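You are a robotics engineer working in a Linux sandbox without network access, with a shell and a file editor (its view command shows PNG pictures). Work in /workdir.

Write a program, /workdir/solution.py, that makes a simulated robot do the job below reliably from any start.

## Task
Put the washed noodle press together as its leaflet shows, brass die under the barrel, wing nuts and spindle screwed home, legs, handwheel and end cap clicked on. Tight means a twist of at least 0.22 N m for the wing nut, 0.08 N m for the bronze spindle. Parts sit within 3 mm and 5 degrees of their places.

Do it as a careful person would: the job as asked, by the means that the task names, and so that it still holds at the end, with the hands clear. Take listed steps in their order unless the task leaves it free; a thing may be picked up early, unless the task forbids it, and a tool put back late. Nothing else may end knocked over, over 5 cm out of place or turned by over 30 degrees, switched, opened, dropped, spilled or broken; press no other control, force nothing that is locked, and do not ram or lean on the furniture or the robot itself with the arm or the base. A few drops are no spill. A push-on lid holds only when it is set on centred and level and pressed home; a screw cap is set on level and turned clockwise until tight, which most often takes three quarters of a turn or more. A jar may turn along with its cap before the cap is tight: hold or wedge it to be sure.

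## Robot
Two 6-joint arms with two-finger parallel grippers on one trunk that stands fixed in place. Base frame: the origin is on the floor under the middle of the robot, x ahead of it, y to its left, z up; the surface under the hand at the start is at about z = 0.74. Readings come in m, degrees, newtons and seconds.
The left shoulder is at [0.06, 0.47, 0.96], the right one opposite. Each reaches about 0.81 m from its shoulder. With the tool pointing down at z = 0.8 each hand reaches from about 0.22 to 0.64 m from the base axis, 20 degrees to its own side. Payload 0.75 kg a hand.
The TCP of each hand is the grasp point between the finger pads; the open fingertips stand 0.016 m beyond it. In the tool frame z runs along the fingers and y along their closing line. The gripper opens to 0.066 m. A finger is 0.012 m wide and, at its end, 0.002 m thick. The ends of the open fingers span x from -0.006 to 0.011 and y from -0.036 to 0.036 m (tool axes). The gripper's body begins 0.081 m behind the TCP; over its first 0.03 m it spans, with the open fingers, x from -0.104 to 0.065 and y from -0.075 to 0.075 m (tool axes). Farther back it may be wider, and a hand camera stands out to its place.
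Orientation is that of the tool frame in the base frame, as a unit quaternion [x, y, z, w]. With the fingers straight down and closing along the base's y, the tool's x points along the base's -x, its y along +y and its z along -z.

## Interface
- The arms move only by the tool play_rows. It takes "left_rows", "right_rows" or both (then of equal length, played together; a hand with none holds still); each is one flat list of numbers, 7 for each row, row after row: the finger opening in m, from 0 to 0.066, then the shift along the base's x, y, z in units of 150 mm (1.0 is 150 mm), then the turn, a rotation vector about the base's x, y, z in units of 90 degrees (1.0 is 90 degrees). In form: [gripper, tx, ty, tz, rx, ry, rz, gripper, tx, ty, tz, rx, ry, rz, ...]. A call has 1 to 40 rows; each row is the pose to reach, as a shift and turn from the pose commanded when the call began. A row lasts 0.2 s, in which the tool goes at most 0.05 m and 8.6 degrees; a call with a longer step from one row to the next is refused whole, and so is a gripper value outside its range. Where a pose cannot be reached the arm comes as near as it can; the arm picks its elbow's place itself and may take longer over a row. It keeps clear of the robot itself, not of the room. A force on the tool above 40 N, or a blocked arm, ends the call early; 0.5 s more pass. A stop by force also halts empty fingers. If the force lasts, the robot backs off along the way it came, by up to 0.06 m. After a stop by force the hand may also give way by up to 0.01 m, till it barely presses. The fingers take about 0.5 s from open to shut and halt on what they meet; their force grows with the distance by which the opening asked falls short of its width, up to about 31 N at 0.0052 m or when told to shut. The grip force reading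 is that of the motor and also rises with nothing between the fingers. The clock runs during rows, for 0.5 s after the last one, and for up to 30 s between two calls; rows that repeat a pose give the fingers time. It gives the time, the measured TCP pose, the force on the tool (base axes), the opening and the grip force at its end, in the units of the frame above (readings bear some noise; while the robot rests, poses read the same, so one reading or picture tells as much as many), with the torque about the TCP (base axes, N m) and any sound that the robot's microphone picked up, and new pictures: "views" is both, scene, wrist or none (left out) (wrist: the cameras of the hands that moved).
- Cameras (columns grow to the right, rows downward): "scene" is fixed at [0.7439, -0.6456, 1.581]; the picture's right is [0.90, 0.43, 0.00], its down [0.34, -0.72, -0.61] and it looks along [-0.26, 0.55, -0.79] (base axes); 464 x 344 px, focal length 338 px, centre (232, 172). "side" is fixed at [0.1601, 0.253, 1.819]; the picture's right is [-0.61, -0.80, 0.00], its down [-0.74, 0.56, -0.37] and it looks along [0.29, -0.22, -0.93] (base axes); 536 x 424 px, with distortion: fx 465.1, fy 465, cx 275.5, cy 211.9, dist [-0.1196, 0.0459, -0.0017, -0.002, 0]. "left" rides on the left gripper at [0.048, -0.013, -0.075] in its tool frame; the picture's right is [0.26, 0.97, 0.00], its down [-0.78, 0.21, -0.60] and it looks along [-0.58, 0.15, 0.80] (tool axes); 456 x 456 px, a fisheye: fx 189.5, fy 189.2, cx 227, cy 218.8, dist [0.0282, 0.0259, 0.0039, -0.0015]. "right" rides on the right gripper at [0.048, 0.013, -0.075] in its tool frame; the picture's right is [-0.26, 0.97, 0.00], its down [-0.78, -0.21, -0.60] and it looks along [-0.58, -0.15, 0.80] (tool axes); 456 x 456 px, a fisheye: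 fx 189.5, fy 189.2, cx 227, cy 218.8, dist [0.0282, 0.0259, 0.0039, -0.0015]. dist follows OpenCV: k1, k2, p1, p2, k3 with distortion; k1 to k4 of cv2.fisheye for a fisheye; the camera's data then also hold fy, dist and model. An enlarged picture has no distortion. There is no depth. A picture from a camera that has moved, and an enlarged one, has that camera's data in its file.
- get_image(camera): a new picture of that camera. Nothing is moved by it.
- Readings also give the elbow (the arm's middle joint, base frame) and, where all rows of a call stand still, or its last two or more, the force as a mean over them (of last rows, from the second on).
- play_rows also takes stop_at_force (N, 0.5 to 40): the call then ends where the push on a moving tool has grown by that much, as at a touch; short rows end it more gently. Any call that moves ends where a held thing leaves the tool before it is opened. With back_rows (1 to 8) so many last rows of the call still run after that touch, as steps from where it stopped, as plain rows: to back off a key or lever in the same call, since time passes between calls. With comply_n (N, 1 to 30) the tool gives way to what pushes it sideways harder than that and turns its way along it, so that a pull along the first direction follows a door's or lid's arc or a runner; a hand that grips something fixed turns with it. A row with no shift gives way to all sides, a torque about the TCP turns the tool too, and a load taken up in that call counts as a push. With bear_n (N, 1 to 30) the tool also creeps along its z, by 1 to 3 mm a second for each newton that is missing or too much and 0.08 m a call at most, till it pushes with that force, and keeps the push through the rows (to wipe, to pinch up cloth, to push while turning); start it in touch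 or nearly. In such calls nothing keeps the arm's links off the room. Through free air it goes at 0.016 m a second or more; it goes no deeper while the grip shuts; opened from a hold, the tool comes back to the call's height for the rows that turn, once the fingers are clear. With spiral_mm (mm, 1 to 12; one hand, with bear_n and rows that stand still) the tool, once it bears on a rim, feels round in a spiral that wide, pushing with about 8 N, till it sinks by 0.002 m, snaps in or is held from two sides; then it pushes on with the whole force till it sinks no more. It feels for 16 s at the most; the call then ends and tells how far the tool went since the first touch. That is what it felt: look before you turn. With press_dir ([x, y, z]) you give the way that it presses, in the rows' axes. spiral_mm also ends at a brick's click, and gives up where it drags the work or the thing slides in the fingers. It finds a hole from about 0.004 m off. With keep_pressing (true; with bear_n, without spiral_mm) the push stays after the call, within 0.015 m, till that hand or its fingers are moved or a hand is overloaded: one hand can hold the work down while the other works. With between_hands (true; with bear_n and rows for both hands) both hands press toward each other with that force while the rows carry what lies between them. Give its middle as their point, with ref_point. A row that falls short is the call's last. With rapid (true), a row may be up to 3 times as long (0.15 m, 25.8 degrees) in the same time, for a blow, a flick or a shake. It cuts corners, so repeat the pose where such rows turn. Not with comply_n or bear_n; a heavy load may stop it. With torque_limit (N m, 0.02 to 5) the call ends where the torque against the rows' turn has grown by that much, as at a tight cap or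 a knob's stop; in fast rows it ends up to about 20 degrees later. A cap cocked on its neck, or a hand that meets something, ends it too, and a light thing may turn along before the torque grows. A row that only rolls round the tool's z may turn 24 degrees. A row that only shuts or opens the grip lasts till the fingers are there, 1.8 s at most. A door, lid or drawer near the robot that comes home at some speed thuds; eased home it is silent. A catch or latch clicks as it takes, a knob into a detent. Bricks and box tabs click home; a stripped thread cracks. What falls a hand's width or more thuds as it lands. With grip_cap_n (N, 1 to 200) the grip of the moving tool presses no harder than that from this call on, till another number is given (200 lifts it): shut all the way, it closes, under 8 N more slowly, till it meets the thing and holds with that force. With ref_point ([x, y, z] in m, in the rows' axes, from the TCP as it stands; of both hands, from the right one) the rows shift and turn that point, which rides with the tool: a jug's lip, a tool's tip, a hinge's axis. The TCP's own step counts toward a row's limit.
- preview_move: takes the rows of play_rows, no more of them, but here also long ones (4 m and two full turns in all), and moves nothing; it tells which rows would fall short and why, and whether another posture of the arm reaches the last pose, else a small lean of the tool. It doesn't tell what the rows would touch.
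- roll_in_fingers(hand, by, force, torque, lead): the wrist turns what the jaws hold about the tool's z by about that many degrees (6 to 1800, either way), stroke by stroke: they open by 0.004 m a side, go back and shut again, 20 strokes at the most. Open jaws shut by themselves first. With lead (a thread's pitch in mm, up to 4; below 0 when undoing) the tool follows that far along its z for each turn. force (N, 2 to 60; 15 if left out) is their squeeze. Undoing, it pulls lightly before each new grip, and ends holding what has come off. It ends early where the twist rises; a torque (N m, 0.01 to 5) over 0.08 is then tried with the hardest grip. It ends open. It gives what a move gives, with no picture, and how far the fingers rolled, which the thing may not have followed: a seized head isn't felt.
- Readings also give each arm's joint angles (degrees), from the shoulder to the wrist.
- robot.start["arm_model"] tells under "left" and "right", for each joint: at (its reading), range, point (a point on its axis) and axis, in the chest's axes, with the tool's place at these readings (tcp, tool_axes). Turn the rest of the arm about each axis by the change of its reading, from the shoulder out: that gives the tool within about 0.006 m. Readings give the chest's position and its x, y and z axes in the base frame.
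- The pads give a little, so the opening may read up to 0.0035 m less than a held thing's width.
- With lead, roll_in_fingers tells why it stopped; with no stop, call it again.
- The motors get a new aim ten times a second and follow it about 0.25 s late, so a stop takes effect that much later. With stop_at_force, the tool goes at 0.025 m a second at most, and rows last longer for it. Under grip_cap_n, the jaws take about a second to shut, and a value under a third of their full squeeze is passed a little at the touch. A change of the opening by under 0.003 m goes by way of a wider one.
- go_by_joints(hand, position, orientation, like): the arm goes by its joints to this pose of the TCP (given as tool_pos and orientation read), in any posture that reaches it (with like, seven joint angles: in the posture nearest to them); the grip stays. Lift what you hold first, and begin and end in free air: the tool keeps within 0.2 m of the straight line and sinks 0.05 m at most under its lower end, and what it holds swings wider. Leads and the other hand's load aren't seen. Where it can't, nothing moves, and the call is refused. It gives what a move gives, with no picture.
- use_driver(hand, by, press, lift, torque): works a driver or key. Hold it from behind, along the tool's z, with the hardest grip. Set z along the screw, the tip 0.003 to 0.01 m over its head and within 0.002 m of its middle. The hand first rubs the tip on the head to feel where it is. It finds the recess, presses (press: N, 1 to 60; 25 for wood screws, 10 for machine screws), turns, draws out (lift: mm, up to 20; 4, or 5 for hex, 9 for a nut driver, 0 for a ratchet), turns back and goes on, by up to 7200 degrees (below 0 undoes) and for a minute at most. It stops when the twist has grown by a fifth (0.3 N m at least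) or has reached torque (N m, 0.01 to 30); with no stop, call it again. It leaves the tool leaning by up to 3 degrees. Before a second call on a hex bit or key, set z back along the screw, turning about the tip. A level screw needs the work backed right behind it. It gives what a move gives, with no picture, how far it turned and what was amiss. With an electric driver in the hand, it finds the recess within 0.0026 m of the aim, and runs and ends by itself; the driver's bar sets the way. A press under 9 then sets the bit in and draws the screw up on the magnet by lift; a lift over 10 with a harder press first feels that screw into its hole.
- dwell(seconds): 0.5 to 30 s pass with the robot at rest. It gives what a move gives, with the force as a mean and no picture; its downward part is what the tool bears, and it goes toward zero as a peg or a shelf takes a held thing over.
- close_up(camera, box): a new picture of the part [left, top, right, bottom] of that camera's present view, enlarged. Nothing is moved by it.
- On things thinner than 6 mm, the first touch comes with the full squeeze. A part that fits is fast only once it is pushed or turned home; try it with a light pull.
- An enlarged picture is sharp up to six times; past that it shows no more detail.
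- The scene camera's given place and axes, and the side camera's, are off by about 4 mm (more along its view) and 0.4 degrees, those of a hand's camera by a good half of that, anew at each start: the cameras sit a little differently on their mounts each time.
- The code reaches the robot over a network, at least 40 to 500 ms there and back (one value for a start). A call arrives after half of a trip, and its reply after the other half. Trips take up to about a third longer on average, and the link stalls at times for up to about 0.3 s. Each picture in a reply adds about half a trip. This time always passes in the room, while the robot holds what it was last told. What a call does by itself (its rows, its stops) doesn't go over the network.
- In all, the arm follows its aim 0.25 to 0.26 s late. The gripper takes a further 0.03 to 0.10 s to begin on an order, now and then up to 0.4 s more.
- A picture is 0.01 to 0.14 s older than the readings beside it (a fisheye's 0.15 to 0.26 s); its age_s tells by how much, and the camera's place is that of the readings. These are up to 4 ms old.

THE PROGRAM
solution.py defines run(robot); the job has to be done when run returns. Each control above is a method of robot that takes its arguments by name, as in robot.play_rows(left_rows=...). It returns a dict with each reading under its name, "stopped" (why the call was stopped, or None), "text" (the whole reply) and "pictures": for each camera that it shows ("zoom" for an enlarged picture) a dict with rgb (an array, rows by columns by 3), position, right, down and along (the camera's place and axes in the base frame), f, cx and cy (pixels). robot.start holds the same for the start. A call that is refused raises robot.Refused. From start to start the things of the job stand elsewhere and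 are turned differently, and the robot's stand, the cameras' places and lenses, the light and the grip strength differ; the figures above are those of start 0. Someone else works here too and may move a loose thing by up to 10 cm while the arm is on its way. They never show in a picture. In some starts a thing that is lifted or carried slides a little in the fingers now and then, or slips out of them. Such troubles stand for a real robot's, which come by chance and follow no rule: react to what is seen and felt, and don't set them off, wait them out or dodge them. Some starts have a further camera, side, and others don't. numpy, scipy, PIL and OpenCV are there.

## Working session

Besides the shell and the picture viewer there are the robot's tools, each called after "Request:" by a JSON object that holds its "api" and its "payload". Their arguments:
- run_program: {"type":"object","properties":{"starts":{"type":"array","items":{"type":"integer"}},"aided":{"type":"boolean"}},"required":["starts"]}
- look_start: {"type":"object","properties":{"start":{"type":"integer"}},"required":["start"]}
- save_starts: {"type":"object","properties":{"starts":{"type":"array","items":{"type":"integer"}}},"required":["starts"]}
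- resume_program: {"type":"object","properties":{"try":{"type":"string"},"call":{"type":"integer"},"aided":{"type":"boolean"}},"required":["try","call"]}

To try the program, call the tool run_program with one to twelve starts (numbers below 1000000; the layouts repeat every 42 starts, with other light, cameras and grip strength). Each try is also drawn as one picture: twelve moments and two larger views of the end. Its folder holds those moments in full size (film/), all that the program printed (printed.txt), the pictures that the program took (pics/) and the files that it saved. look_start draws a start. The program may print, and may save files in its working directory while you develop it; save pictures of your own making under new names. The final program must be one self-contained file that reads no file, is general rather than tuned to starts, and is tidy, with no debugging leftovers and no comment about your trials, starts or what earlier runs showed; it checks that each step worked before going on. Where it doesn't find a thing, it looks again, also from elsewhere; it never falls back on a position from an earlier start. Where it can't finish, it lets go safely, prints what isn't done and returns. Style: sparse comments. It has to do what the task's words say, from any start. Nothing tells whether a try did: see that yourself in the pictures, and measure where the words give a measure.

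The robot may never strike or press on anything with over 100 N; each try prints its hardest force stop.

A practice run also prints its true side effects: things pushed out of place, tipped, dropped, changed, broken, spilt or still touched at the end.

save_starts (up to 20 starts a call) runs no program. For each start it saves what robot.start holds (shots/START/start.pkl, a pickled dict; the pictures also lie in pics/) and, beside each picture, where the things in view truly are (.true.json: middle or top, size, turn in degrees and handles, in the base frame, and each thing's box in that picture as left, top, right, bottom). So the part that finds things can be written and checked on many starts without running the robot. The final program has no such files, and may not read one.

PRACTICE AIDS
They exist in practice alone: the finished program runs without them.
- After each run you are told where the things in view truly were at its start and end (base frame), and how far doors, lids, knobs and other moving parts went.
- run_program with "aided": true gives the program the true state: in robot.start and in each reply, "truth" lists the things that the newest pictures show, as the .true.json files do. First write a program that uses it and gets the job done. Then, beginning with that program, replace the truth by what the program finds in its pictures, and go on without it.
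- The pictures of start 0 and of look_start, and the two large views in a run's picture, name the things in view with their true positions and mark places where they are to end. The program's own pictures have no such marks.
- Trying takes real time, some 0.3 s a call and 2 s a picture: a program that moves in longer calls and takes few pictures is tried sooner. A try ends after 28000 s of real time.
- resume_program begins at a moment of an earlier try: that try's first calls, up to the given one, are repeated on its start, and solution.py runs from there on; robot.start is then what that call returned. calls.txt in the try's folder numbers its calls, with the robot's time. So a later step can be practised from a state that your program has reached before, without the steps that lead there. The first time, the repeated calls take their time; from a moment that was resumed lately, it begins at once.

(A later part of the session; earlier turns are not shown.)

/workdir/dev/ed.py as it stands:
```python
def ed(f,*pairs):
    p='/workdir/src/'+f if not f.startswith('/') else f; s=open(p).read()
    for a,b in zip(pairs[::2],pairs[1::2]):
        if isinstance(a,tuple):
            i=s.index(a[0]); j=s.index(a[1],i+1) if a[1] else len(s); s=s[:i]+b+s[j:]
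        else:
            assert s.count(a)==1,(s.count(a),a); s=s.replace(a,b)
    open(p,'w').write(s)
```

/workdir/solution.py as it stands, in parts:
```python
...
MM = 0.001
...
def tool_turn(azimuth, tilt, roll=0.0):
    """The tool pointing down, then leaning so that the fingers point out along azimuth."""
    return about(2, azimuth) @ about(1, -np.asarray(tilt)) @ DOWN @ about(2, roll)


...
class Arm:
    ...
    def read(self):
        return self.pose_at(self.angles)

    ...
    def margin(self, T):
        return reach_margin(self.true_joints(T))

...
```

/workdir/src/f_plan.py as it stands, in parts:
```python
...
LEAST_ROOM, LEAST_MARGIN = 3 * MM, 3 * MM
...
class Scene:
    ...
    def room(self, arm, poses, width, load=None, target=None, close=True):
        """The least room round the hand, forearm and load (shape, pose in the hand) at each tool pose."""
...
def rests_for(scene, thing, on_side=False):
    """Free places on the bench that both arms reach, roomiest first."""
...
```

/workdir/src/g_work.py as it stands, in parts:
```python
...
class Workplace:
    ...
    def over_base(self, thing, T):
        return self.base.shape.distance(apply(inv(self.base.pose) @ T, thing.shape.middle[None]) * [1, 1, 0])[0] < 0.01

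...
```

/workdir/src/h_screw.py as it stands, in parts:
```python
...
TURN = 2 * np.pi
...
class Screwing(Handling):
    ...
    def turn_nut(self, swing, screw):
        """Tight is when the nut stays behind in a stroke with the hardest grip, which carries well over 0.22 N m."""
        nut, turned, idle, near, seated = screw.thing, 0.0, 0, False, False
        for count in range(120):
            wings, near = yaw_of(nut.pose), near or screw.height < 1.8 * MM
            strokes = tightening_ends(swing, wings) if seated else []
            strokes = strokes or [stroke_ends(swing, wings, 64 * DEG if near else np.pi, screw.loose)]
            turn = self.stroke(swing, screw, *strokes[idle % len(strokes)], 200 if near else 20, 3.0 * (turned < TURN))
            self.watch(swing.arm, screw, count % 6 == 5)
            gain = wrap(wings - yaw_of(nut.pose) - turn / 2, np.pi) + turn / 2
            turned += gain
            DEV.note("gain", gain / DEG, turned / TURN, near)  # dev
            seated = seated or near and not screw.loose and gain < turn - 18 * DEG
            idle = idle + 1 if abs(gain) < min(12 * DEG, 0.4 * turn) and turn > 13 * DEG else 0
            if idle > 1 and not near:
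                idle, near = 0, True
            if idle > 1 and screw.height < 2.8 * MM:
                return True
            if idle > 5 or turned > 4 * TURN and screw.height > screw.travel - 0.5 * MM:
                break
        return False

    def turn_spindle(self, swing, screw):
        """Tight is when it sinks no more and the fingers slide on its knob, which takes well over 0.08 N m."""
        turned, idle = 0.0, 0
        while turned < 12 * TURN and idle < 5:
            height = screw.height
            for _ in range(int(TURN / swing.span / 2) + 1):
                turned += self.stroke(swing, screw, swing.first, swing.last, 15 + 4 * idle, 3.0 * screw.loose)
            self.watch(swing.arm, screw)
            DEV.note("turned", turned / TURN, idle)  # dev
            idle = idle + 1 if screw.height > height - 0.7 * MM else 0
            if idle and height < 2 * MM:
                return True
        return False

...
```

```bash
cd /workdir && sed -n 1,330p src/g_work.py | grep -v "# dev$"
```

```text
# ---------------------------------------------------------------- looking

SURE, PASSABLE = 0.7, 0.6
# Spots to look down on, with y counted from the base.
TOURS = (((0.4, 0.32), (0.62, 0.27), (0.42, 0.1), (0.42, -0.1), (0.63, -0.29), (0.4, -0.34)), ((0.5, -0.38), (0.5, -0.15), (0.5, 0.15), (0.5, 0.38)))


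def root(cov):
    return np.linalg.cholesky(cov + np.diag([0.1 * MM] * 3 + [0.02 * DEG] * 3) ** 2)


def moved_pivot(spread, old, new):
    """Errors given as shift and turn about one point, as they look about another."""
    return np.vstack([spread[:3] - skews(new - old) @ spread[3:], spread[3:]])


def aligned(T, like, period):
    """T turned about its own axis, by what leaves it looking the same, to be nearest to like."""
    turn = yaw_of(inv(T) @ like)
    return spin(T, turn - wrap(turn, period) if period else turn)


class Workplace:
    """The two arms, the cameras and what is known of the bench."""

    def __init__(self, robot):
        self.link, self.scene = Link(robot), Scene()
        self.arms = [Arm(self.link, hand) for hand in HANDS]
        self.fixed = {name: View(picture) for name, picture in robot.start["pictures"].items() if name not in HANDS}
        self.parks = {arm.hand: self.best_park(arm) for arm in self.arms}
        self.active, self.base, self.carry, self.lost = list(self.arms), None, None, None

    # ---- moving

    def best_park(self, arm):
        side = 1 if arm.hand == "left" else -1
        P = grid(np.arange(0.28, 0.72, 0.02), np.arange(-0.44, 0.5, 0.02), BENCH + 0.02).reshape(-1, 3)

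        def hides(T):
            bodies = arm_bodies(arm.shoulder, arm.joints(T))
            return sum((2 if name == "scene" else 1) * (view.hidden(P, bodies) & view.inside(view.project(P))).sum() for name, view in self.fixed.items())

        parks = [frame(arm.shoulder + [0.24 * np.cos(a), 0.24 * np.sin(a), 0.1], tool_turn(a, 0)) for a in side * DEG * np.array([-20, 10, 55, -50, -80])]
        return min(parks, key=hides)

    def travel(self, arm, goal):
        for other in self.active:
            if other is not arm:
                self.park(other)
        self.active = [arm]
        arm.follow(route(self.scene, arm, goal), learn=False)

    def park(self, arm):
        if arm in self.active:
            arm.follow(route(self.scene, arm, arm.true_of(self.parks[arm.hand])), learn=False)
            self.active = [a for a in self.active if a is not arm]

    # ---- finding

    def tiles(self, name):
        """Enlarged pictures of the whole bench from a fixed camera."""
        lens = self.fixed[name]
        P = np.concatenate([grid(np.linspace(*WORK_AREA[:, 0], 20), np.linspace(*WORK_AREA[:, 1], 40), z) for z in (BENCH, BENCH + 0.06)])
        uv = lens.project(P.reshape(-1, 3))
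        uv = uv[lens.inside(uv, 0)]
        size, views = lens.size / 2.6, []
        if len(uv) < 50:
            return views
        low, high = uv.min(0), np.maximum(uv.max(0), uv.min(0) + size)
        counts = np.ceil((high - low) / (size - 6)).astype(int)
        for corner in itertools.product(*(np.linspace(low[k], high[k] - size[k], counts[k]) for k in (0, 1))):
            box = np.r_[corner, corner + size]
            if np.all((uv > box[:2]) & (uv < box[2:]), 1).sum() > 12:
                box = np.clip(box, 0, np.tile(lens.size, 2)).astype(int).tolist()
                views.append(View(self.link.call("close_up", camera=name, box=box)["pictures"]["zoom"]))
        for view in views:
            view.pose = lens.pose @ inv(lens.given) @ view.given
            view.blockers = [b for arm in self.arms for b in arm_bodies(arm.shoulder, arm.angles)]
        return views

    def fixed_views(self):
        for arm in self.arms:
            self.park(arm)
        return {name: views for name in self.fixed for views in [self.tiles(name)] if views}

    def find_base(self, groups):
        fits = []
        for views in groups.values():
            for score, T in search([Sheet(views)], KINDS["base"])[:1]:
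                fit = fit_body(views, SHAPES["base"], T, spread_of([4, 4, 0], [0, 0, 2]))
                if score > PASSABLE and fit.quality > 0.45:
                    fits.append(fit)
        if not fits:
            return False
        best = max(fits, key=lambda f: f.quality * f.count).pose
        agreeing = [gap(best, f.pose) for f in fits if abs(gap(best, f.pose)[5]) < 3 * DEG]
        self.base = Thing(KINDS["base"], nudged(best, np.mean(agreeing, 0)))
        self.base.fitted = True
        for name in groups.keys() & self.fixed.keys():
            views = groups[name]
            before = views[0].pose.copy()
            fit = fit_camera(views, [self.base.body], before, spread_of(6, 0.45))
            self.fixed[name].pose = fit.pose @ inv(before) @ self.fixed[name].pose
        return True

    def claim(self, sheets, thing):
        self.scene.things.append(thing)
        for sheet in sheets:
            sheet.cover(*thing.body)

    @property
    def area(self):
        """The stretch of bench round the base where its parts are looked for."""
        return np.c_[[self.scene.front + 0.018, WORK_AREA[1, 0]], np.clip(self.base.pose[1, 3] + np.array([-0.46, 0.46]), *WORK_AREA[:, 1])]

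    def find_all(self, groups, bars):
        """Searches the pictures for every part, with one bar for the score after the other; tells whether all were found."""
        def wanted(kind):
            return len(self.scene.named(kind.name)) < kind.count

        sheets, kinds = [Sheet(views) for views in groups], list(KINDS.values())
        self.scene.things, self.scene.front = [], front_edge(sheets)
        self.claim(sheets, self.base)
        for least, kind in itertools.product(bars, kinds + [look for kind in kinds for look in kind.fallen[:1]]):
            for score, T in search(sheets, kind, self.area) if wanted(kind) and (kind.name != "holder" or least == SURE) else ():
                if score > least and wanted(kind) and self.vacant(kind, T):
                    self.claim(sheets, Thing(KINDS[kind.name], T))
                    if kind.name == "seal":
                        self.claim(sheets, Thing(None, flat(*T[:2, 3], BENCH)))
        self.scene.map_clutter(sheets)
        return not any(wanted(kind) for kind in kinds if kind.name != "holder")

    def vacant(self, kind, T):
        P = apply(T, kind.inner)
        return all(t.shape.distance(apply(inv(t.pose), P)).min() > -1 * MM for t in self.scene.things)

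    def locate(self, arm, views, tool, things):
        """The true pose of the hand, from known things in its pictures."""
        q = arm.angles
        spread = 1.3 * root(arm.misreading.predict(q)[1] + np.diag([0.6 * MM] * 3 + [0.2 * DEG] * 3) ** 2)
        rest = [(t.shape, t.pose, 2 * MM) for t in self.scene.things if t not in things]
        fit = fit_camera(views, [t.body for t in things], tool, spread, rest)
        if fit.quality < 0.4 or fit.count < 50:
            carry_views(views, fit.pose, tool)
            return None
        loose = 0.0 if all(t.fitted for t in things) else 1.5 * MM
        arm.misreading.add(q, gap(arm.read, fit.pose), fit.cov + np.diag([loose, loose, loose, 0, 0, 0]) ** 2)
        return fit.pose

    def overlook(self, arm, centre, height, tilt, swing=0.0, sharp=False):
        """Looks down on a part of the bench; gives the pictures once the hand's pose in them is known."""
        out = unit((centre - arm.shoulder) * [1, 1, 0])
        T = frame(centre * [1, 1, 0] + UP * (BENCH + height), tool_turn(np.arctan2(out[1], out[0]) + swing, tilt))
        while arm.margin(T) < 0.02 and norm(T[:3, 3] - arm.shoulder) > 0.3:
            T = shifted(T, -0.01 * out)
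        while self.scene.room(arm, T, OPEN, close=False)[0] < 0.025 and T[2, 3] < BENCH + 0.36:
            T = shifted(T, 0.015 * UP - 0.008 * out)
        arm.opening = OPEN
        self.travel(arm, T)
        spots = [centre + rot(UP * a) @ out * 0.07 for a in (-2.2, 2.2)] if sharp else []
        views, tool = arm.views(*[(spot, 0.13) for spot in spots], whole=True)
        found = self.locate(arm, views, tool, self.scene.things) if self.base else tool
        return views if found is not None else None

    def tour(self, spots):
        looks, beside = [], self.base.pose[1, 3] if self.base else 0.0
        for x, y in spots:
            with contextlib.suppress(Stuck):
                looks.append(self.overlook(self.arms[int(y + beside < 0)], np.array([x, y + beside, BENCH]), 0.22, 0.0, sharp=True))
        return [views for views in looks if views]

    def survey(self):
        """Finds the base and the parts, and learns how the arms misread their poses."""
        for arm in self.arms:
            arm.resync()
        groups = self.fixed_views()
        spots = [(0.44, 0.08), (0.44, -0.08), (0.4, 0.2)]
        while not self.find_base(groups):
            if not spots:
                raise Setback("the press base is not to be seen")
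            groups.update({"hand": views for views in self.tour([spots.pop(0)])})
        groups = list(groups.values())
        complete = self.find_all(groups, [SURE])
        axis = self.base.pose[:3, 3]
        for arm in self.arms:
            side = 1 if arm.hand == "left" else -1
            for centre, height, tilt, swing in ((axis + [-0.08, side * 0.08, 0], 0.22, 12, 0), (axis + [-0.07, side * 0.07, 0], 0.18, 32, 25 * side),
                                                (np.array([0.42, side * 0.24, BENCH]), 0.2, 12, -25 * side)):
                with contextlib.suppress(Stuck):
                    self.overlook(arm, centre, height, tilt * DEG, swing * DEG)
        if not complete:
            self.find_all(groups + self.tour(TOURS[0]), [SURE, PASSABLE])

    def nearest_arm(self, point):
        return min(self.arms, key=lambda arm: norm(arm.shoulder - point) - 0.1 * (arm in self.active))

    def close_view(self, arm, thing, pose):
        views, tool = arm.views((apply(pose, thing.shape.middle), thing.shape.radius + 0.03), whole=True)
        self.locate(arm, views, tool, [t for t in self.scene.things if t.fitted and t is not thing])
        return views[0]

    def inspect(self, arm, thing, pose):
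        """Fits a thing's edges near a pose, in a fresh picture."""
        views = [self.close_view(arm, thing, pose)]
        fit = fit_body(views, thing.shape, pose, spread_of([1.5, 1.5, 3], [4, 4, 4 * bool(thing.kind.period)]), self.scene.covers(thing))
        return fit

    def places_of(self, sheets, thing, area):
        """Scores and poses of free places, on the base or the bench, where a thing may be; best first."""
        def places(stances):
            return [(score, T) for stance in stances for score, T in search(sheets, stance, area) if self.vacant(kind, T)]

        kind, seal = thing.kind, thing.name == "seal"
        stances = [kind, *kind.fallen]
        gone = [t for t in self.scene.things if not t.fitted and (sharpen(sheets, t.kind, t.pose)[0] < 0.3 if t.kind else seal)]
        with self.scene.changed(gone=gone):
            for sheet, other in itertools.product(sheets, self.scene.things):
                if other is not self.base:
                    sheet.cover(*other.body)
            found = [(score, T) for score, T in places(s.resting(0.019) for s in stances if thing.pose is not None) if self.over_base(thing, T)]
            for sheet in sheets:
                sheet.cover(*self.base.body)
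            if seal:
                found += [(score, T) for score, T in places([kind]) if on_stand(sheets, T)]
            found += [(score, T) for score, T in places(s.resting(0.0) for s in stances) if not (seal and on_stand(sheets, T))]
        return sorted(found, key=lambda place: -place[0])

    def over_base(self, thing, T):
        return self.base.shape.distance(apply(inv(self.base.pose) @ T, thing.shape.middle[None]) * [1, 1, 0])[0] < 0.01

    def search_in(self, groups, thing, area, least):
        """Searches pictures for a thing that is not in the scene; tells whether it was found and put there."""
        sheets = [Sheet(views) for views in groups if views]
        for score, T in self.places_of(sheets, thing, area) if sheets else ():
            refuted = sum(norm(T[:3, 3] - place) < 8 * MM for place in thing.refuted)
            clutter = thing.pose is not None and self.scene.lookup(self.scene.apart, T[:3, 3]) == 0
            if score > (SURE if clutter else least) and refuted < 2 + (score > SURE):
                thing.faintest = thing.kind.faintest - 0.06 * (refuted > 0)
                thing.pose, thing.fitted = T, False
                self.scene.add_found(thing)
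                return True
        return False

    def search_near(self, thing):
        centre = thing.pose[:3, 3]
        views = self.overlook(self.nearest_arm(centre), centre, 0.2, 0.0, sharp=True)
        area = np.clip(centre[:2] + [[-0.15], [0.15]], *(self.area + [[-0.04], [0.06]]))
        return self.search_in([views], thing, area, SURE)

    def search_widely(self, thing):
        if self.search_in(self.fixed_views().values(), thing, self.area, SURE):
            return True
        return any(self.search_in(self.tour(spots), thing, self.area, PASSABLE) for spots in TOURS)

    def lose(self, thing):
        """Notes that a thing has to be looked for, beginning where it was last."""
        if self.carry and self.carry.thing is thing:
            arm = self.carry.arm
            thing.pose = arm.true_of(arm.read) @ thing.pose
            self.carry, arm.held, arm.load = None, None, 0.0
        else:
            self.scene.things.remove(thing)
        self.lost = thing

    def refute(self, thing):
        thing.refuted.append(thing.pose[:3, 3])
        self.lose(thing)


# ---------------------------------------------------------------- handling

class Handling(Workplace):
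    """Takes things, and sets them down or into their seats."""

    def sight(self, arm, thing, doubt):
        """Measures where a thing stands from the hand; gives the hand's true pose."""
        centre = apply(thing.pose, thing.shape.middle)
        views, tool = arm.views((centre, thing.shape.radius + 0.022))
        own = spread_of([doubt, doubt, 0.3], [0, 0, doubt * 0.03 / thing.kind.size * bool(thing.kind.period or lying(thing.pose))])
        hand = moved_pivot(1.2 * root(arm.misreading.predict(arm.angles)[1]), tool[:3, 3], centre)
        fit = fit_body(views, thing.shape, thing.pose, root(own @ own.T + hand @ hand.T), self.scene.covers(thing), most=70)
        if fit.quality < thing.faintest:
            self.refute(thing)
            raise Setback("it is not where it was")
        pose = nudged(thing.pose, gap(thing.pose, fit.pose) * [1, 1, 0, 0, 0, 1])
        true = pose @ inv(fit.pose) @ tool
        cov = moved_pivot(root(fit.cov + own @ own.T + np.diag([2 * MM, 2 * MM, 0.3 * MM, 0, 0, 3 * DEG]) ** 2), centre, tool[:3, 3])
        arm.misreading.add(arm.angles, gap(arm.read, true), cov @ cov.T)
        thing.pose = pose
        return true

    def steer(self, arm, tool, aim):
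        """The read pose that brings the hand from its true pose now, tool, to aim."""
        return arm.read_of(nudged(aim, gap(tool, arm.true_of(arm.read))))

    def reach_for(self, plan):
        """Sets the open fingers at the grasp and closes them; gives the read pose that they were aimed at."""
        arm, grasp, thing = plan.arm, plan.grasp, plan.thing
        turn = yaw_of(inv(thing.pose) @ plan.source)
        away = standoff(self.scene, arm, plan.source @ grasp.pose, grasp.opening, thing)[0]
        arm.opening = grasp.opening
        self.travel(arm, shifted(plan.source @ grasp.pose, away))
        tool = self.sight(arm, thing, 4)
        aim = spin(thing.pose, turn) @ grasp.pose
        arm.line(self.steer(arm, tool, shifted(aim, 0.85 * away)), self.steer(arm, tool, shifted(aim, 3 * MM * UP)))
        tool = self.sight(arm, thing, 1)
        aim = self.steer(arm, tool, spin(thing.pose, turn) @ grasp.pose)
        for _ in range(3):
            arm.line(aim)
            if norm(gap(aim, arm.read)[:3]) < 2 * MM:
                break
        if grasp.force:
            arm.grip(min(grasp.opening, grasp.width + 5 * MM), 0.0, force=grasp.force)
            plan.gripped = arm.width
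            if not max(grasp.width - 4.5 * MM, 1 * MM) < arm.width < grasp.width + 3 * MM:
                arm.release(grasp.opening)
                self.withdraw(arm, thing)
                self.lose(thing)
```

```bash
cd /workdir && sed -n '331,$p' src/g_work.py | grep -v "# dev$"; awk 'length($0) > 140 {print NR": "$0}' solution.py
```

```text
                raise Setback("the fingers missed it")
        return aim

    def drag(self, plan):
        arm, thing, tool = plan.arm, plan.thing, plan.source @ plan.grasp.pose
        self.reach_for(plan)
        pull = gap(tool, plan.goal @ plan.grasp.pose)
        try:
            bearing = -UP * 7 * (not plan.grasp.force)
            arm.push(arm.angles, [bearing * k / 4 for k in range(1, 5)])
            arm.line(nudged(arm.read, pull), pace=4 * MM, learn=False, force=bearing)
            thing.pose = nudged(thing.pose, pull, tool[:3, 3])
            arm.release(plan.grasp.opening)
            self.withdraw(arm, thing)
        finally:
            self.lose(thing)

    def take(self, plan):
        arm, grasp, thing = plan.arm, plan.grasp, plan.thing
        aim = self.reach_for(plan)
        miss, closing, stood = plan.source[:3, :3].T @ gap(aim, arm.read)[:3], grasp.pose[:3, 1], thing.pose
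        plan.taken = inv(shifted(grasp.pose, miss - closing * (miss @ closing)))
        thing.pose, thing.quality, thing.refuted = plan.taken, 0.0, []
        self.scene.things.remove(thing)
        arm.held, self.carry = thing, plan
        with contextlib.suppress(Stopped):
            arm.lift(free_height(self.scene, arm, np.arange(0.03, 0.081, 0.005)))
        self.check_hold()
        if arm.read[2, 3] < aim[2, 3] + 0.012 and arm.overload(arm.angles, thing) > -1:
            arm.strength -= 0.5
            arm.line(aim, learn=False)
            plan.goal = stood
            self.let_go(plan)
            raise Setback("it is too heavy to be lifted so far out")
        views, tool = arm.views((apply(arm.true_of(arm.read) @ thing.pose, thing.shape.middle), thing.shape.radius + 0.02))
        self.feel(arm, views, tool, 2.0, True)

    def check_hold(self):
        if self.carry and self.carry.arm.width < 0.5 * self.carry.gripped:
            self.lose(self.carry.thing)
            raise Setback("it has slipped out of the fingers")

    def feel(self, arm, views, tool, doubt, free):
        """Measures how the held thing lies in the hand; tells whether it was seen. Hanging free, it may have slid down."""
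        self.check_hold()
        held, covers = arm.held, self.scene.covers()
        turn = np.kron(np.eye(2), tool[:3, :3])

        def fit_from(T, doubt):
            spread = turn @ spread_of([doubt, 0.4 * doubt, doubt], [0.5 * doubt, 1.5 * doubt, 0.5 * doubt])
            spread = moved_pivot(spread, tool[:3, 3], apply(T, held.shape.middle))
            if held.kind.period:
                spread = np.c_[spread, np.r_[0, 0, 0, T[:3, 2]] * doubt * (0.7 if held.kind.large else 3) * DEG]
            return fit_body(views, held.shape, T, spread, covers, most=50)

        def pinched(T):
            pads = (apply(inv(T) @ tool, PAD + [0, side * arm.width / 2, 0]) for side in (-1, 1))
            return all(held.shape.distance(P).min() < 3 * MM for P in pads)

        T = tool @ held.pose
        fit = fit_from(T, doubt)
        blurred = fit.quality < max(0.52, held.quality - 0.12)
        if blurred and free:
            first = tool @ self.carry.taken
            starts = [nudged(first, np.r_[-slide * first[:3, 2], pitch * DEG * tool[:3, 1]], tool[:3, 3])
                      for slide in np.arange(0, 0.036, 7 * MM) for pitch in (0, -9, 9)]
            others = [fit_from(start, 2.5) for start in starts if pinched(start)]
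            others = [f for f in others if pinched(f.pose) and f.count > 0.6 * fit.count and f.quality > fit.quality + 0.07]
            fit = max(others, key=lambda f: f.quality * np.sqrt(f.count), default=fit)
        pose = inv(tool) @ (fit.pose if held.kind.period else aligned(fit.pose, T, 0))
        if fit.quality < held.faintest - 0.04 or not free and (blurred or fit.count < 25):
            return False
        held.pose, held.quality = pose, fit.quality
        return True

    def measure(self, arm, seat, doubt, free):
        """The hand's true pose by the seat, with the held thing and the seat measured in the same pictures."""
        held = arm.held
        centre = (apply(arm.true_of(arm.read) @ held.pose, held.shape.middle) + seat.pose[:3, 3] + UP * seat.clear) / 2
        views, tool = arm.views((centre, held.shape.radius + 0.03), whole=True)
        if not self.feel(arm, views[:1], tool, doubt, free) and free and seat.host:
            raise Setback("it is not to be made out in the fingers")
        for view in views:
            view.blockers.append((held.shape, tool @ held.pose, 1 * MM))
        located = self.locate(arm, views, tool, [t for t in self.scene.things if t.fitted or not seat.host])
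        if located is None and seat.host:
            located = self.locate(arm, views, tool, self.scene.things)
        true = tool if located is None else located
        if seat.host:
            host, loose = self.scene.named(seat.host)[0], 4 if located is None else 1
            fit = fit_body(views[:1], host.shape, host.pose, spread_of([0.6, 0.6, 0.3], 0) * loose, self.scene.covers(host))
            if fit.quality > 0.4:
                true = shifted(true, host.pose[:3, 3] - fit.pose[:3, 3])
            elif located is None and self.carry.tries < 3:
                raise Setback("the press is not to be made out from here")
        return true

    def seek(self, arm, over, widest):
        """Bears lightly on a rim and feels round the read pose over in a spiral; gives the shift to where the held thing sank."""
        rim = arm.read[2, 3]
        over = shifted(over, (rim - over[2, 3] - 0.5 * MM) * UP)
        radii = np.sqrt(np.arange(0.6 ** 2, widest ** 2, 0.27))
        spiral = np.c_[np.cos(6 * radii), np.sin(6 * radii), 0 * radii] * radii[:, None] * MM
        for stretch in np.array_split(spiral, len(spiral) // 5 + 1):
            arm.follow([arm.joints(shifted(over, d)) for d in stretch], learn=False, force=-4 * UP)
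            if arm.read[2, 3] < rim - 1.3 * MM:
                shift = (arm.read - over)[:3, 3] * [1, 1, 0]
                return unit(shift) * min(norm(shift), norm(stretch[-1]) + 0.3 * MM)
        return None

    def stir(self, arm, angle, radius, rise=0.0):
        """Turns the held thing to and fro and moves it round in small circles, bearing lightly unless it is to rise."""
        here, centre = arm.read, (arm.true_of(arm.read) @ arm.held.pose)[:3, 3]
        path = []
        for part in np.arange(1, 17) / 16:
            sway = about(2, 4 * np.pi * part)[:, 0] * radius * np.sin(np.pi * part)
            move = np.r_[sway + UP * (rise * part - 0.5 * MM), UP * angle * np.sin(2 * np.pi * part)]
            path.append(arm.joints(nudged(here, move, centre)))
        arm.follow(path, learn=False, force=-4 * UP * (rise == 0))

    def lower(self, arm, seated, entries):
        """Lowers the hand to a read pose through openings at these heights; tells how far it stays above."""
        def sink(stop):
            arm.line(shifted(seated, stop * UP), pace=3 * MM, learn=False)
            return arm.read[2, 3] - seated[2, 3]

        for entry in entries:
            stop = max(entry - 6 * MM, -1.5 * MM)
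            left = sink(stop)
            if left > entry - min(2.5 * MM, 0.4 * entry):
                shift = self.seek(arm, seated, 4.3 if entry > 6 * MM else 1.6 + 0.6 * min(self.carry.tries, 3))
                if shift is not None:
                    seated = shifted(seated, shift)
                elif entry > 6 * MM:
                    return left
            if arm.held.kind.large and entry > 0.015:
                for angle in (1, 2, 3):
                    left = sink(entry - 11 * MM)
                    if left > entry - 8 * MM:
                        self.stir(arm, angle * DEG, 0.0)
                    else:
                        break
                else:
                    return left
        left = sink(-1.5 * MM)
        for radius in (1.5 * MM, 2.5 * MM):
            if left > 4.5 * MM:
                self.stir(arm, 1 * DEG, radius)
                left = sink(-3 * MM)
        return left

    def clicked(self, since):
        """Whether the last that was heard of a catch, after so many sounds, is that it took."""
        return [s for s in self.link.sounds[since:] if s in ("snap", "pop")][-1:] == ["snap"]

    def press(self, arm, since, most):
        """Presses down, harder by steps until a catch takes, and eases off slowly."""
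        q, force = arm.angles, 0.0
        for harder in (6, 11, 17, 24):
            if self.clicked(since) or harder > most:
                break
            arm.push(q, [-UP * f for f in np.linspace(force, harder, 5)[1:]])
            q, force = arm.angles, harder
        if force:
            arm.push(q, [-UP * f for f in np.linspace(force, 1.5, int(force / 2) + 2)[1:]])

    def workable(self, plan, seat):
        """Whether the hand has reach and room at the goal, with the thing as it lies in the fingers."""
        tools = np.array([shifted(plan.goal, h * UP) @ inv(plan.thing.pose) for h in (0, seat.rise)])
        return plan.arm.margin(tools).min() + self.scene.daring > 0 and self.scene.room(plan.arm, tools[0], plan.grasp.release)[0] > -2.5 * MM

    def hover(self, plan, seat):
        """Lines the held thing up just above a seat; gives the read pose that will seat it."""
        arm, held, goal = plan.arm, plan.thing, plan.goal
        start = shifted(goal, (seat.rise + 5 * MM) * UP) @ inv(held.pose)
        heavy = arm.overload(arm.true_joints(start), held) > 0
        if heavy:
            start = shifted(start, 8 * MM * (UP + unit(arm.shoulder - start[:3, 3])))
        arrived = heavy and norm(gap(arm.true_of(arm.read) @ held.pose, goal)[:2]) < 0.015
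        if not arrived:
            self.travel(arm, start)
        for k in range(5):
            tool = self.measure(arm, seat, 0.7 if k else 1.5, not arrived)
            if not self.workable(plan, seat):
                raise Setback("it has slid in the fingers")
            aim, miss = goal @ inv(held.pose), gap(tool @ held.pose, goal)
            highest = -miss[2] if heavy else np.inf
            if k == 4 or k and norm(miss[:2]) < 2 * MM and norm(miss[3:]) < 2 * DEG:
                break
            arm.line(self.steer(arm, tool, shifted(aim, min(seat.rise, highest) * UP)))
        seated = self.steer(arm, tool, aim)
        for k in range(3):
            arm.line(shifted(seated, UP * min(seat.clear + (4 - k) * MM, highest)))
            if norm(gap(seated, arm.read)[:2]) < 0.6 * MM:
                break
        return seated

    def put(self, plan, seat):
        """Brings the held thing into a seat, and makes sure of that while it is still held."""
        arm, since = plan.arm, len(self.link.sounds)
        left = self.lower(arm, self.hover(plan, seat), seat.entries)
        if seat.force and left < 0.012:
            self.press(arm, since, seat.force)
        if seat.host and not (seat.click and self.clicked(since)):
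            tool = self.measure(arm, seat, 1.0, False)
            miss = gap(plan.goal, tool @ arm.held.pose) / seat.slack
            if miss[2] > np.clip(min(seat.entries, default=0) - 2 * MM, 2.8 * MM, 7.5 * MM) or norm(miss[:2]) > 3.5 * MM:
                raise Setback("it did not go in")

    def let_go(self, plan):
        arm, thing = plan.arm, plan.thing
        self.carry, arm.held, arm.load, thing.pose = None, None, 0.0, level(plan.goal, plan.goal[2, 3])
        self.scene.things.append(thing)
        arm.release(plan.grasp.release)
        self.withdraw(arm, thing)

    def withdraw(self, arm, thing):
        away = standoff(self.scene, arm, arm.true_of(arm.read), arm.opening, thing)[0]
        arm.line(shifted(arm.read, away), learn=False)

    def regain(self):
        """Gets the working hand clear after a setback, and finds out whether it still has its load."""
        self.link.call("dwell", seconds=0.8)
        with contextlib.suppress(Setback):
            self.check_hold()
        for arm in self.active:
            if arm.held:
                if not arm.overtaxed:
                    if self.scene.room(arm, arm.true_of(arm.read), arm.width, arm.held.body, close=False)[0] < 1 * MM:
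                        self.stir(arm, 0.0, 1.5 * MM, 0.01)
                    arm.line(shifted(arm.read, free_height(self.scene, arm, np.arange(0, 0.081, 0.005)) * UP), pace=3 * MM, learn=False)
                continue
            if arm.opening < 2 * MM:
                arm.grip(min(arm.width + 0.014, OPEN))
            with self.scene.changed([self.lost] if self.lost and self.lost.pose[2, 3] < BENCH + 0.015 else []):
                if self.scene.room(arm, arm.true_of(arm.read), arm.opening, close=False)[0] < 0.01:
                    self.withdraw(arm, self.lost)

    def go_over(self, thing, pose, swing=0.0):
        """Takes a hand to where its camera has a free view of a thing's pose; gives the arm."""
        middle = apply(pose, thing.shape.middle)
        arm, top = self.nearest_arm(middle), apply(pose, thing.shape.hull)[:, 2].max()
        out = rot(UP * swing) @ unit((middle - arm.shoulder) * [1, 1, 0])
        self.overlook(arm, middle - 0.05 * out, top - BENCH + 0.06, 25 * DEG, swing)
        return arm

    def look_at(self, thing, pose):
        return self.inspect(self.go_over(thing, pose), thing, pose)

    def strayed(self, thing):
        """Whether a thing that is not seen in its seat turns up on the bench."""
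        self.scene.things.remove(thing)
        try:
            return self.search_near(thing) or self.search_in(self.fixed_views().values(), thing, self.area, SURE)
        finally:
            if thing not in self.scene.things:
                self.scene.things.append(thing)

    def confirm(self, arm, seat, thing):
        """Looks whether a thing that was let go sits in its seat."""
        def astray(fit):
            off = gap(thing.pose, fit.pose)
            return norm(off[:2]) > 3.5 * MM or abs(off[2]) > 3.5 * MM or norm(off[3:5]) > 7 * DEG

        fit = self.inspect(arm, thing, thing.pose)
        if fit.quality < thing.faintest or astray(fit):
            fit = self.look_at(thing, thing.pose)
        if fit.quality < thing.faintest - 0.05 and self.strayed(thing):
            raise Setback("it has fallen out of its seat")
        if fit.quality > thing.faintest and astray(fit) and not seat.click:
            thing.pose = level(fit.pose, fit.pose[2, 3])
            raise Setback("it sits askew")

    def tamp(self, thing):
        """Clicks a part home that stands in its seat, with the fingertips on top of it."""
        since, plan = len(self.link.sounds), plan_tamp(self.scene, self.arms, thing)
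        if np.isfinite(plan.cost):
            self.reach_for(plan)
            self.press(plan.arm, since, 24)
            self.withdraw(plan.arm, thing)
        if not self.clicked(since):
            raise Setback("it does not click")

    def refind(self, seat):
        """Looks for the lost part, also in its seat."""
        thing = self.lost or Thing(KINDS[seat.name], None)
        if thing.pose is None or not self.search_near(thing):
            for pose in () if thing.pose is None else (thing.pose, aligned(seat.pose, thing.pose, seat.period)):
                if norm(pose[:2, 3] - thing.pose[:2, 3]) < 0.03 and lean_of(pose) < 0.1 * DEG:
                    fit = self.look_at(thing, pose)
                    if fit.quality > thing.faintest + 0.08:
                        thing.pose = level(fit.pose, pose[2, 3])
                        self.scene.things.append(thing)
                        break
            else:
                if not self.search_widely(thing):
                    raise Missing("it is not to be found")
        self.lost = None
        if lying(thing.pose) or self.over_base(thing, thing.pose):
            self.see_fallen(thing)

    def see_fallen(self, thing):
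        """Measures from two sides how a thing lies that may have come down on another."""
        T, shape = thing.pose, thing.shape
        middle, covers = apply(T, shape.middle), self.scene.covers(thing)
        views = [self.close_view(self.go_over(thing, T, swing), thing, T) for swing in (-0.35, 0.35)]
        ways = itertools.product((0, np.pi), (-12, 0, 12), (-6, 0, 6)) if lying(T) else [(0, 0, 0)]
        starts = [nudged(nudged(T, np.r_[0, 0, 0, UP * turn], middle), np.r_[T[:3, 2] * along * MM, T[:3, 1] * slant * DEG], middle)
                  for turn, slant, along in ways]
        fit = max((fit_body(views, shape, start, spread_of([3, 3, 6], 5), covers, most=60) for start in starts), key=lambda f: f.quality)
        if fit.quality > thing.faintest:
            flat_down = level(fit.pose, T[2, 3])
            propped = np.abs(apply(fit.pose, shape.hull) - apply(flat_down, shape.hull)).max() > 3 * MM
            thing.pose = fit.pose if propped else flat_down

    def loose(self, name):
        return [t for t in self.scene.named(name) if not t.fitted]

    def advance(self, seat):
        """Moves a part once: into its seat, or to a better place on the bench."""
        if self.lost or not (self.carry or self.loose(seat.name)):
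            self.refind(seat)
        if not self.carry:
            plan = cheapest(plan_move(self.scene, self.arms, thing, seat) for thing in ([seat.meant] if seat.meant else self.loose(seat.name)))
            if not np.isfinite(plan.cost):
                raise Stuck("no hand can take it to its place")
            if plan.dragging:
                return self.drag(plan)
            self.take(plan)
        plan, since = self.carry, len(self.link.sounds)
        self.set_down(seat)
        if plan.resting:
            return None
        if seat.host:
            self.confirm(plan.arm, seat, plan.thing)
        if seat.click and not self.clicked(since):
            self.tamp(plan.thing)
        plan.thing.fitted, seat.part = bool(seat.host), plan.thing
        return None

    def set_down(self, seat):
        plan = self.carry

        def place():
            return Seat(seat.name, plan.goal) if plan.resting else seat

        if plan.tries > 1 and not plan.arm.overtaxed or not self.workable(plan, place()):
            replan(self.scene, plan, seat)
        plan.tries += 1
        self.put(plan, place())
        self.let_go(plan)
1550:     return [(0.0, 0.0, [Grasp(flat(0, 0, 0, a * DEG) @ pinch(top + 3, 16, tilt * DEG, 0, x), opening, 0, tilt / 30 - x / 4, 0) for x, tilt, a in ways])]
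1567:     costs = (np.maximum(0.045 - margin, 0) / 0.02) ** 2 + (q[..., 3] / 1.1) ** 2 + (q[..., 5] / 2.0) ** 2 + 0.03 / np.maximum(margin, 1e-4) + turns[1]
1575:             room = np.minimum(scene.room(arm, tools[test], width, target=target), scene.room(arm, (tools[test] + raised[test]) / 2, width, target=target))
1576:             costs[test] += np.where(room < LEAST_ROOM, np.inf, (np.maximum(0.016 - room, 0) / 0.005) ** 2 + 0.01 / np.maximum(room - 2 * MM, 1e-4))
1834: TOURS = (((0.4, 0.32), (0.62, 0.27), (0.42, 0.1), (0.42, -0.1), (0.63, -0.29), (0.4, -0.34)), ((0.5, -0.38), (0.5, -0.15), (0.5, 0.15), (0.5, 0.38)))
1870:             return sum((2 if name == "scene" else 1) * (view.hidden(P, bodies) & view.inside(view.project(P))).sum() for name, view in self.fixed.items())
1872:         parks = [frame(arm.shoulder + [0.24 * np.cos(a), 0.24 * np.sin(a), 0.1], tool_turn(a, 0)) for a in side * DEG * np.array([-20, 10, 55, -50, -80])]
2016:             for centre, height, tilt, swing in ((axis + [-0.08, side * 0.08, 0], 0.22, 12, 0), (axis + [-0.07, side * 0.07, 0], 0.18, 32, 25 * side),
2049:             found = [(score, T) for score, T in places(s.resting(0.019) for s in stances if thing.pose is not None) if self.over_base(thing, T)]
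2317:         return plan.arm.margin(tools).min() + self.scene.daring > 0 and self.scene.room(plan.arm, tools[0], plan.grasp.release)[0] > -2.5 * MM
2471:             plan = cheapest(plan_move(self.scene, self.arms, thing, seat) for thing in ([seat.meant] if seat.meant else self.loose(seat.name)))
2784:                 rests = sorted(((ease(self.scene, self.arms, Thing(thing.kind, T)), T) for T in rests_for(self.scene, thing)), key=lambda r: r[0])
```

```bash
cd /workdir && cp solution.py /tmp/before.py && PYTHONPATH=dev python3 - <<'E'
from ed import ed
ed('f_plan.py',
"opening, 0, tilt / 30 - x / 4, 0) for x, tilt, a in ways])]", "opening, 0, tilt / 30 - x / 4, 0)\n                        for x, tilt, a in ways])]",
"    costs = (np.maximum(0.045 - margin, 0) / 0.02) ** 2 + (q[..., 3] / 1.1) ** 2 + (q[..., 5] / 2.0) ** 2 + 0.03 / np.maximum(margin, 1e-4) + turns[1]",
"    costs = ((np.maximum(0.045 - margin, 0) / 0.02) ** 2 + (q[..., 3] / 1.1) ** 2 + (q[..., 5] / 2.0) ** 2\n             + 0.03 / np.maximum(margin, 1e-4) + turns[1])",
"width, target=target), scene.room(arm, (tools[test]", "width, target=target),\n                              scene.room(arm, (tools[test]",
"np.where(room < LEAST_ROOM, np.inf, (np.maximum(0.016", "np.where(room < LEAST_ROOM, np.inf,\n                                    (np.maximum(0.016")
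ed('g_work.py',
"(0.4, -0.34)), ((0.5", "(0.4, -0.34)),\n         ((0.5",
".sum() for name, view in self.fixed.items())", ".sum()\n                       for name, view in self.fixed.items())",
"tool_turn(a, 0)) for a in side", "tool_turn(a, 0))\n                 for a in side",
"0.22, 12, 0), (axis + [-0.07", "0.22, 12, 0),\n                                                (axis + [-0.07",
"if thing.pose is not None) if self.over_base(thing, T)]", "if thing.pose is not None)\n                     if self.over_base(thing, T)]",
"        return plan.arm.margin(tools).min() + self.scene.daring > 0 and self.scene.room(plan.arm, tools[0], plan.grasp.release)[0] > -2.5 * MM",
"        return (plan.arm.margin(tools).min() + self.scene.daring > 0\n                and self.scene.room(plan.arm, tools[0], plan.grasp.release)[0] > -2.5 * MM)",
"thing, seat) for thing in ([seat.meant]", "thing, seat)\n                            for thing in ([seat.meant]")
ed('i_job.py', "rests_for(self.scene, thing)), key=lambda r: r[0])", "rests_for(self.scene, thing)),\n                               key=lambda r: r[0])")
E
python3 dev/build.py && python3 -c "
import ast
print(ast.dump(ast.parse(open('/tmp/before.py').read()))==ast.dump(ast.parse(open('solution.py').read())))"
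PYTHONPATH=dev python3 - <<'E'
from ed import ed
ed('h_screw.py',
'''            if idle > 1 and screw.height < 2.8 * MM:
''','''            if idle > 1 and screw.height < 2.8 * MM:
                print(f"wing nut: tight after {turned / TURN:.2f} turns, {screw.height / MM:.1f} mm from its place")
''',
'''            if idle and height < 2 * MM:
''','''            if idle and height < 2 * MM:
                print(f"spindle: tight after {turned / TURN:.1f} turns of the hand, {screw.height / MM:.1f} mm from its place")
''')
E
python3 dev/build.py && python3 dev/unused.py && python3 dev/s47.py | grep -v "^wing" && awk 'length($0) > 140' solution.py | wc -l && python3 -c "import solution" && cp -r src bak/src_j && cp solution.py bak/solution_j.py && md5sum solution.py
```

```text
2898 lines
True
2900 lines
once: []
attrs never read: set()
long []
40 ok 0.9666666666666667 strokes 69.0 86.0 turns [3.69 5.23 6.06 6.2 ] over 0.38333333333333336
50 ok 0.95 strokes 56.5 71.0 turns [3.91 4.88 6.08 6.2 ] over 0.21666666666666667
60 ok 1.0 strokes 41.0 49.0 turns [6.02 6.05 6.11 6.2 ] over 0.5166666666666667
70 ok 1.0 strokes 39.0 41.0 turns [6.01 6.05 6.11 6.2 ] over 0.7333333333333333
85 ok 1.0 strokes 40.0 44.0 turns [6.05 6.05 6.13 6.2 ] over 0.8166666666666667
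100 ok 1.0 strokes 30.5 34.0 turns [6.05 6.05 6.11 6.2 ] over 0.8
120 ok 1.0 strokes 30.0 34.0 turns [6.05 6.08 6.15 6.2 ] over 0.75
150 ok 1.0 strokes 27.0 32.0 turns [6.05 6.11 6.16 6.2 ] over 0.8333333333333334
0
d1b90cd9465a72d5ead19690db934679  solution.py
```

```bash
cd /workdir && python3 - <<'E'
import dis,builtins,types,solution
code=compile(open('solution.py').read(),'s','exec')
def walk(c):
    for i in dis.get_instructions(c):
        if i.opname=='LOAD_GLOBAL' and not hasattr(solution,i.argval) and not hasattr(builtins,i.argval): print('undefined',c.co_name,i.argval)
    for k in c.co_consts:
        if isinstance(k,types.CodeType): walk(k)
walk(code); print('checked')
E
grep -h "# dev$" src/*.py | grep -v "^ *DEV\.\(note\|show\)"; grep -n "__dict__\|getattr\|hasattr" solution.py; rm -rf __pycache__
```

```text
checked
        DEV.call(name, arguments, reply)  # dev
                width = arm.width  # dev
                DEV.trouble(trouble)  # dev
            DEV.step(self)  # dev
1015:            reply = getattr(self.robot, name)(**arguments)
```

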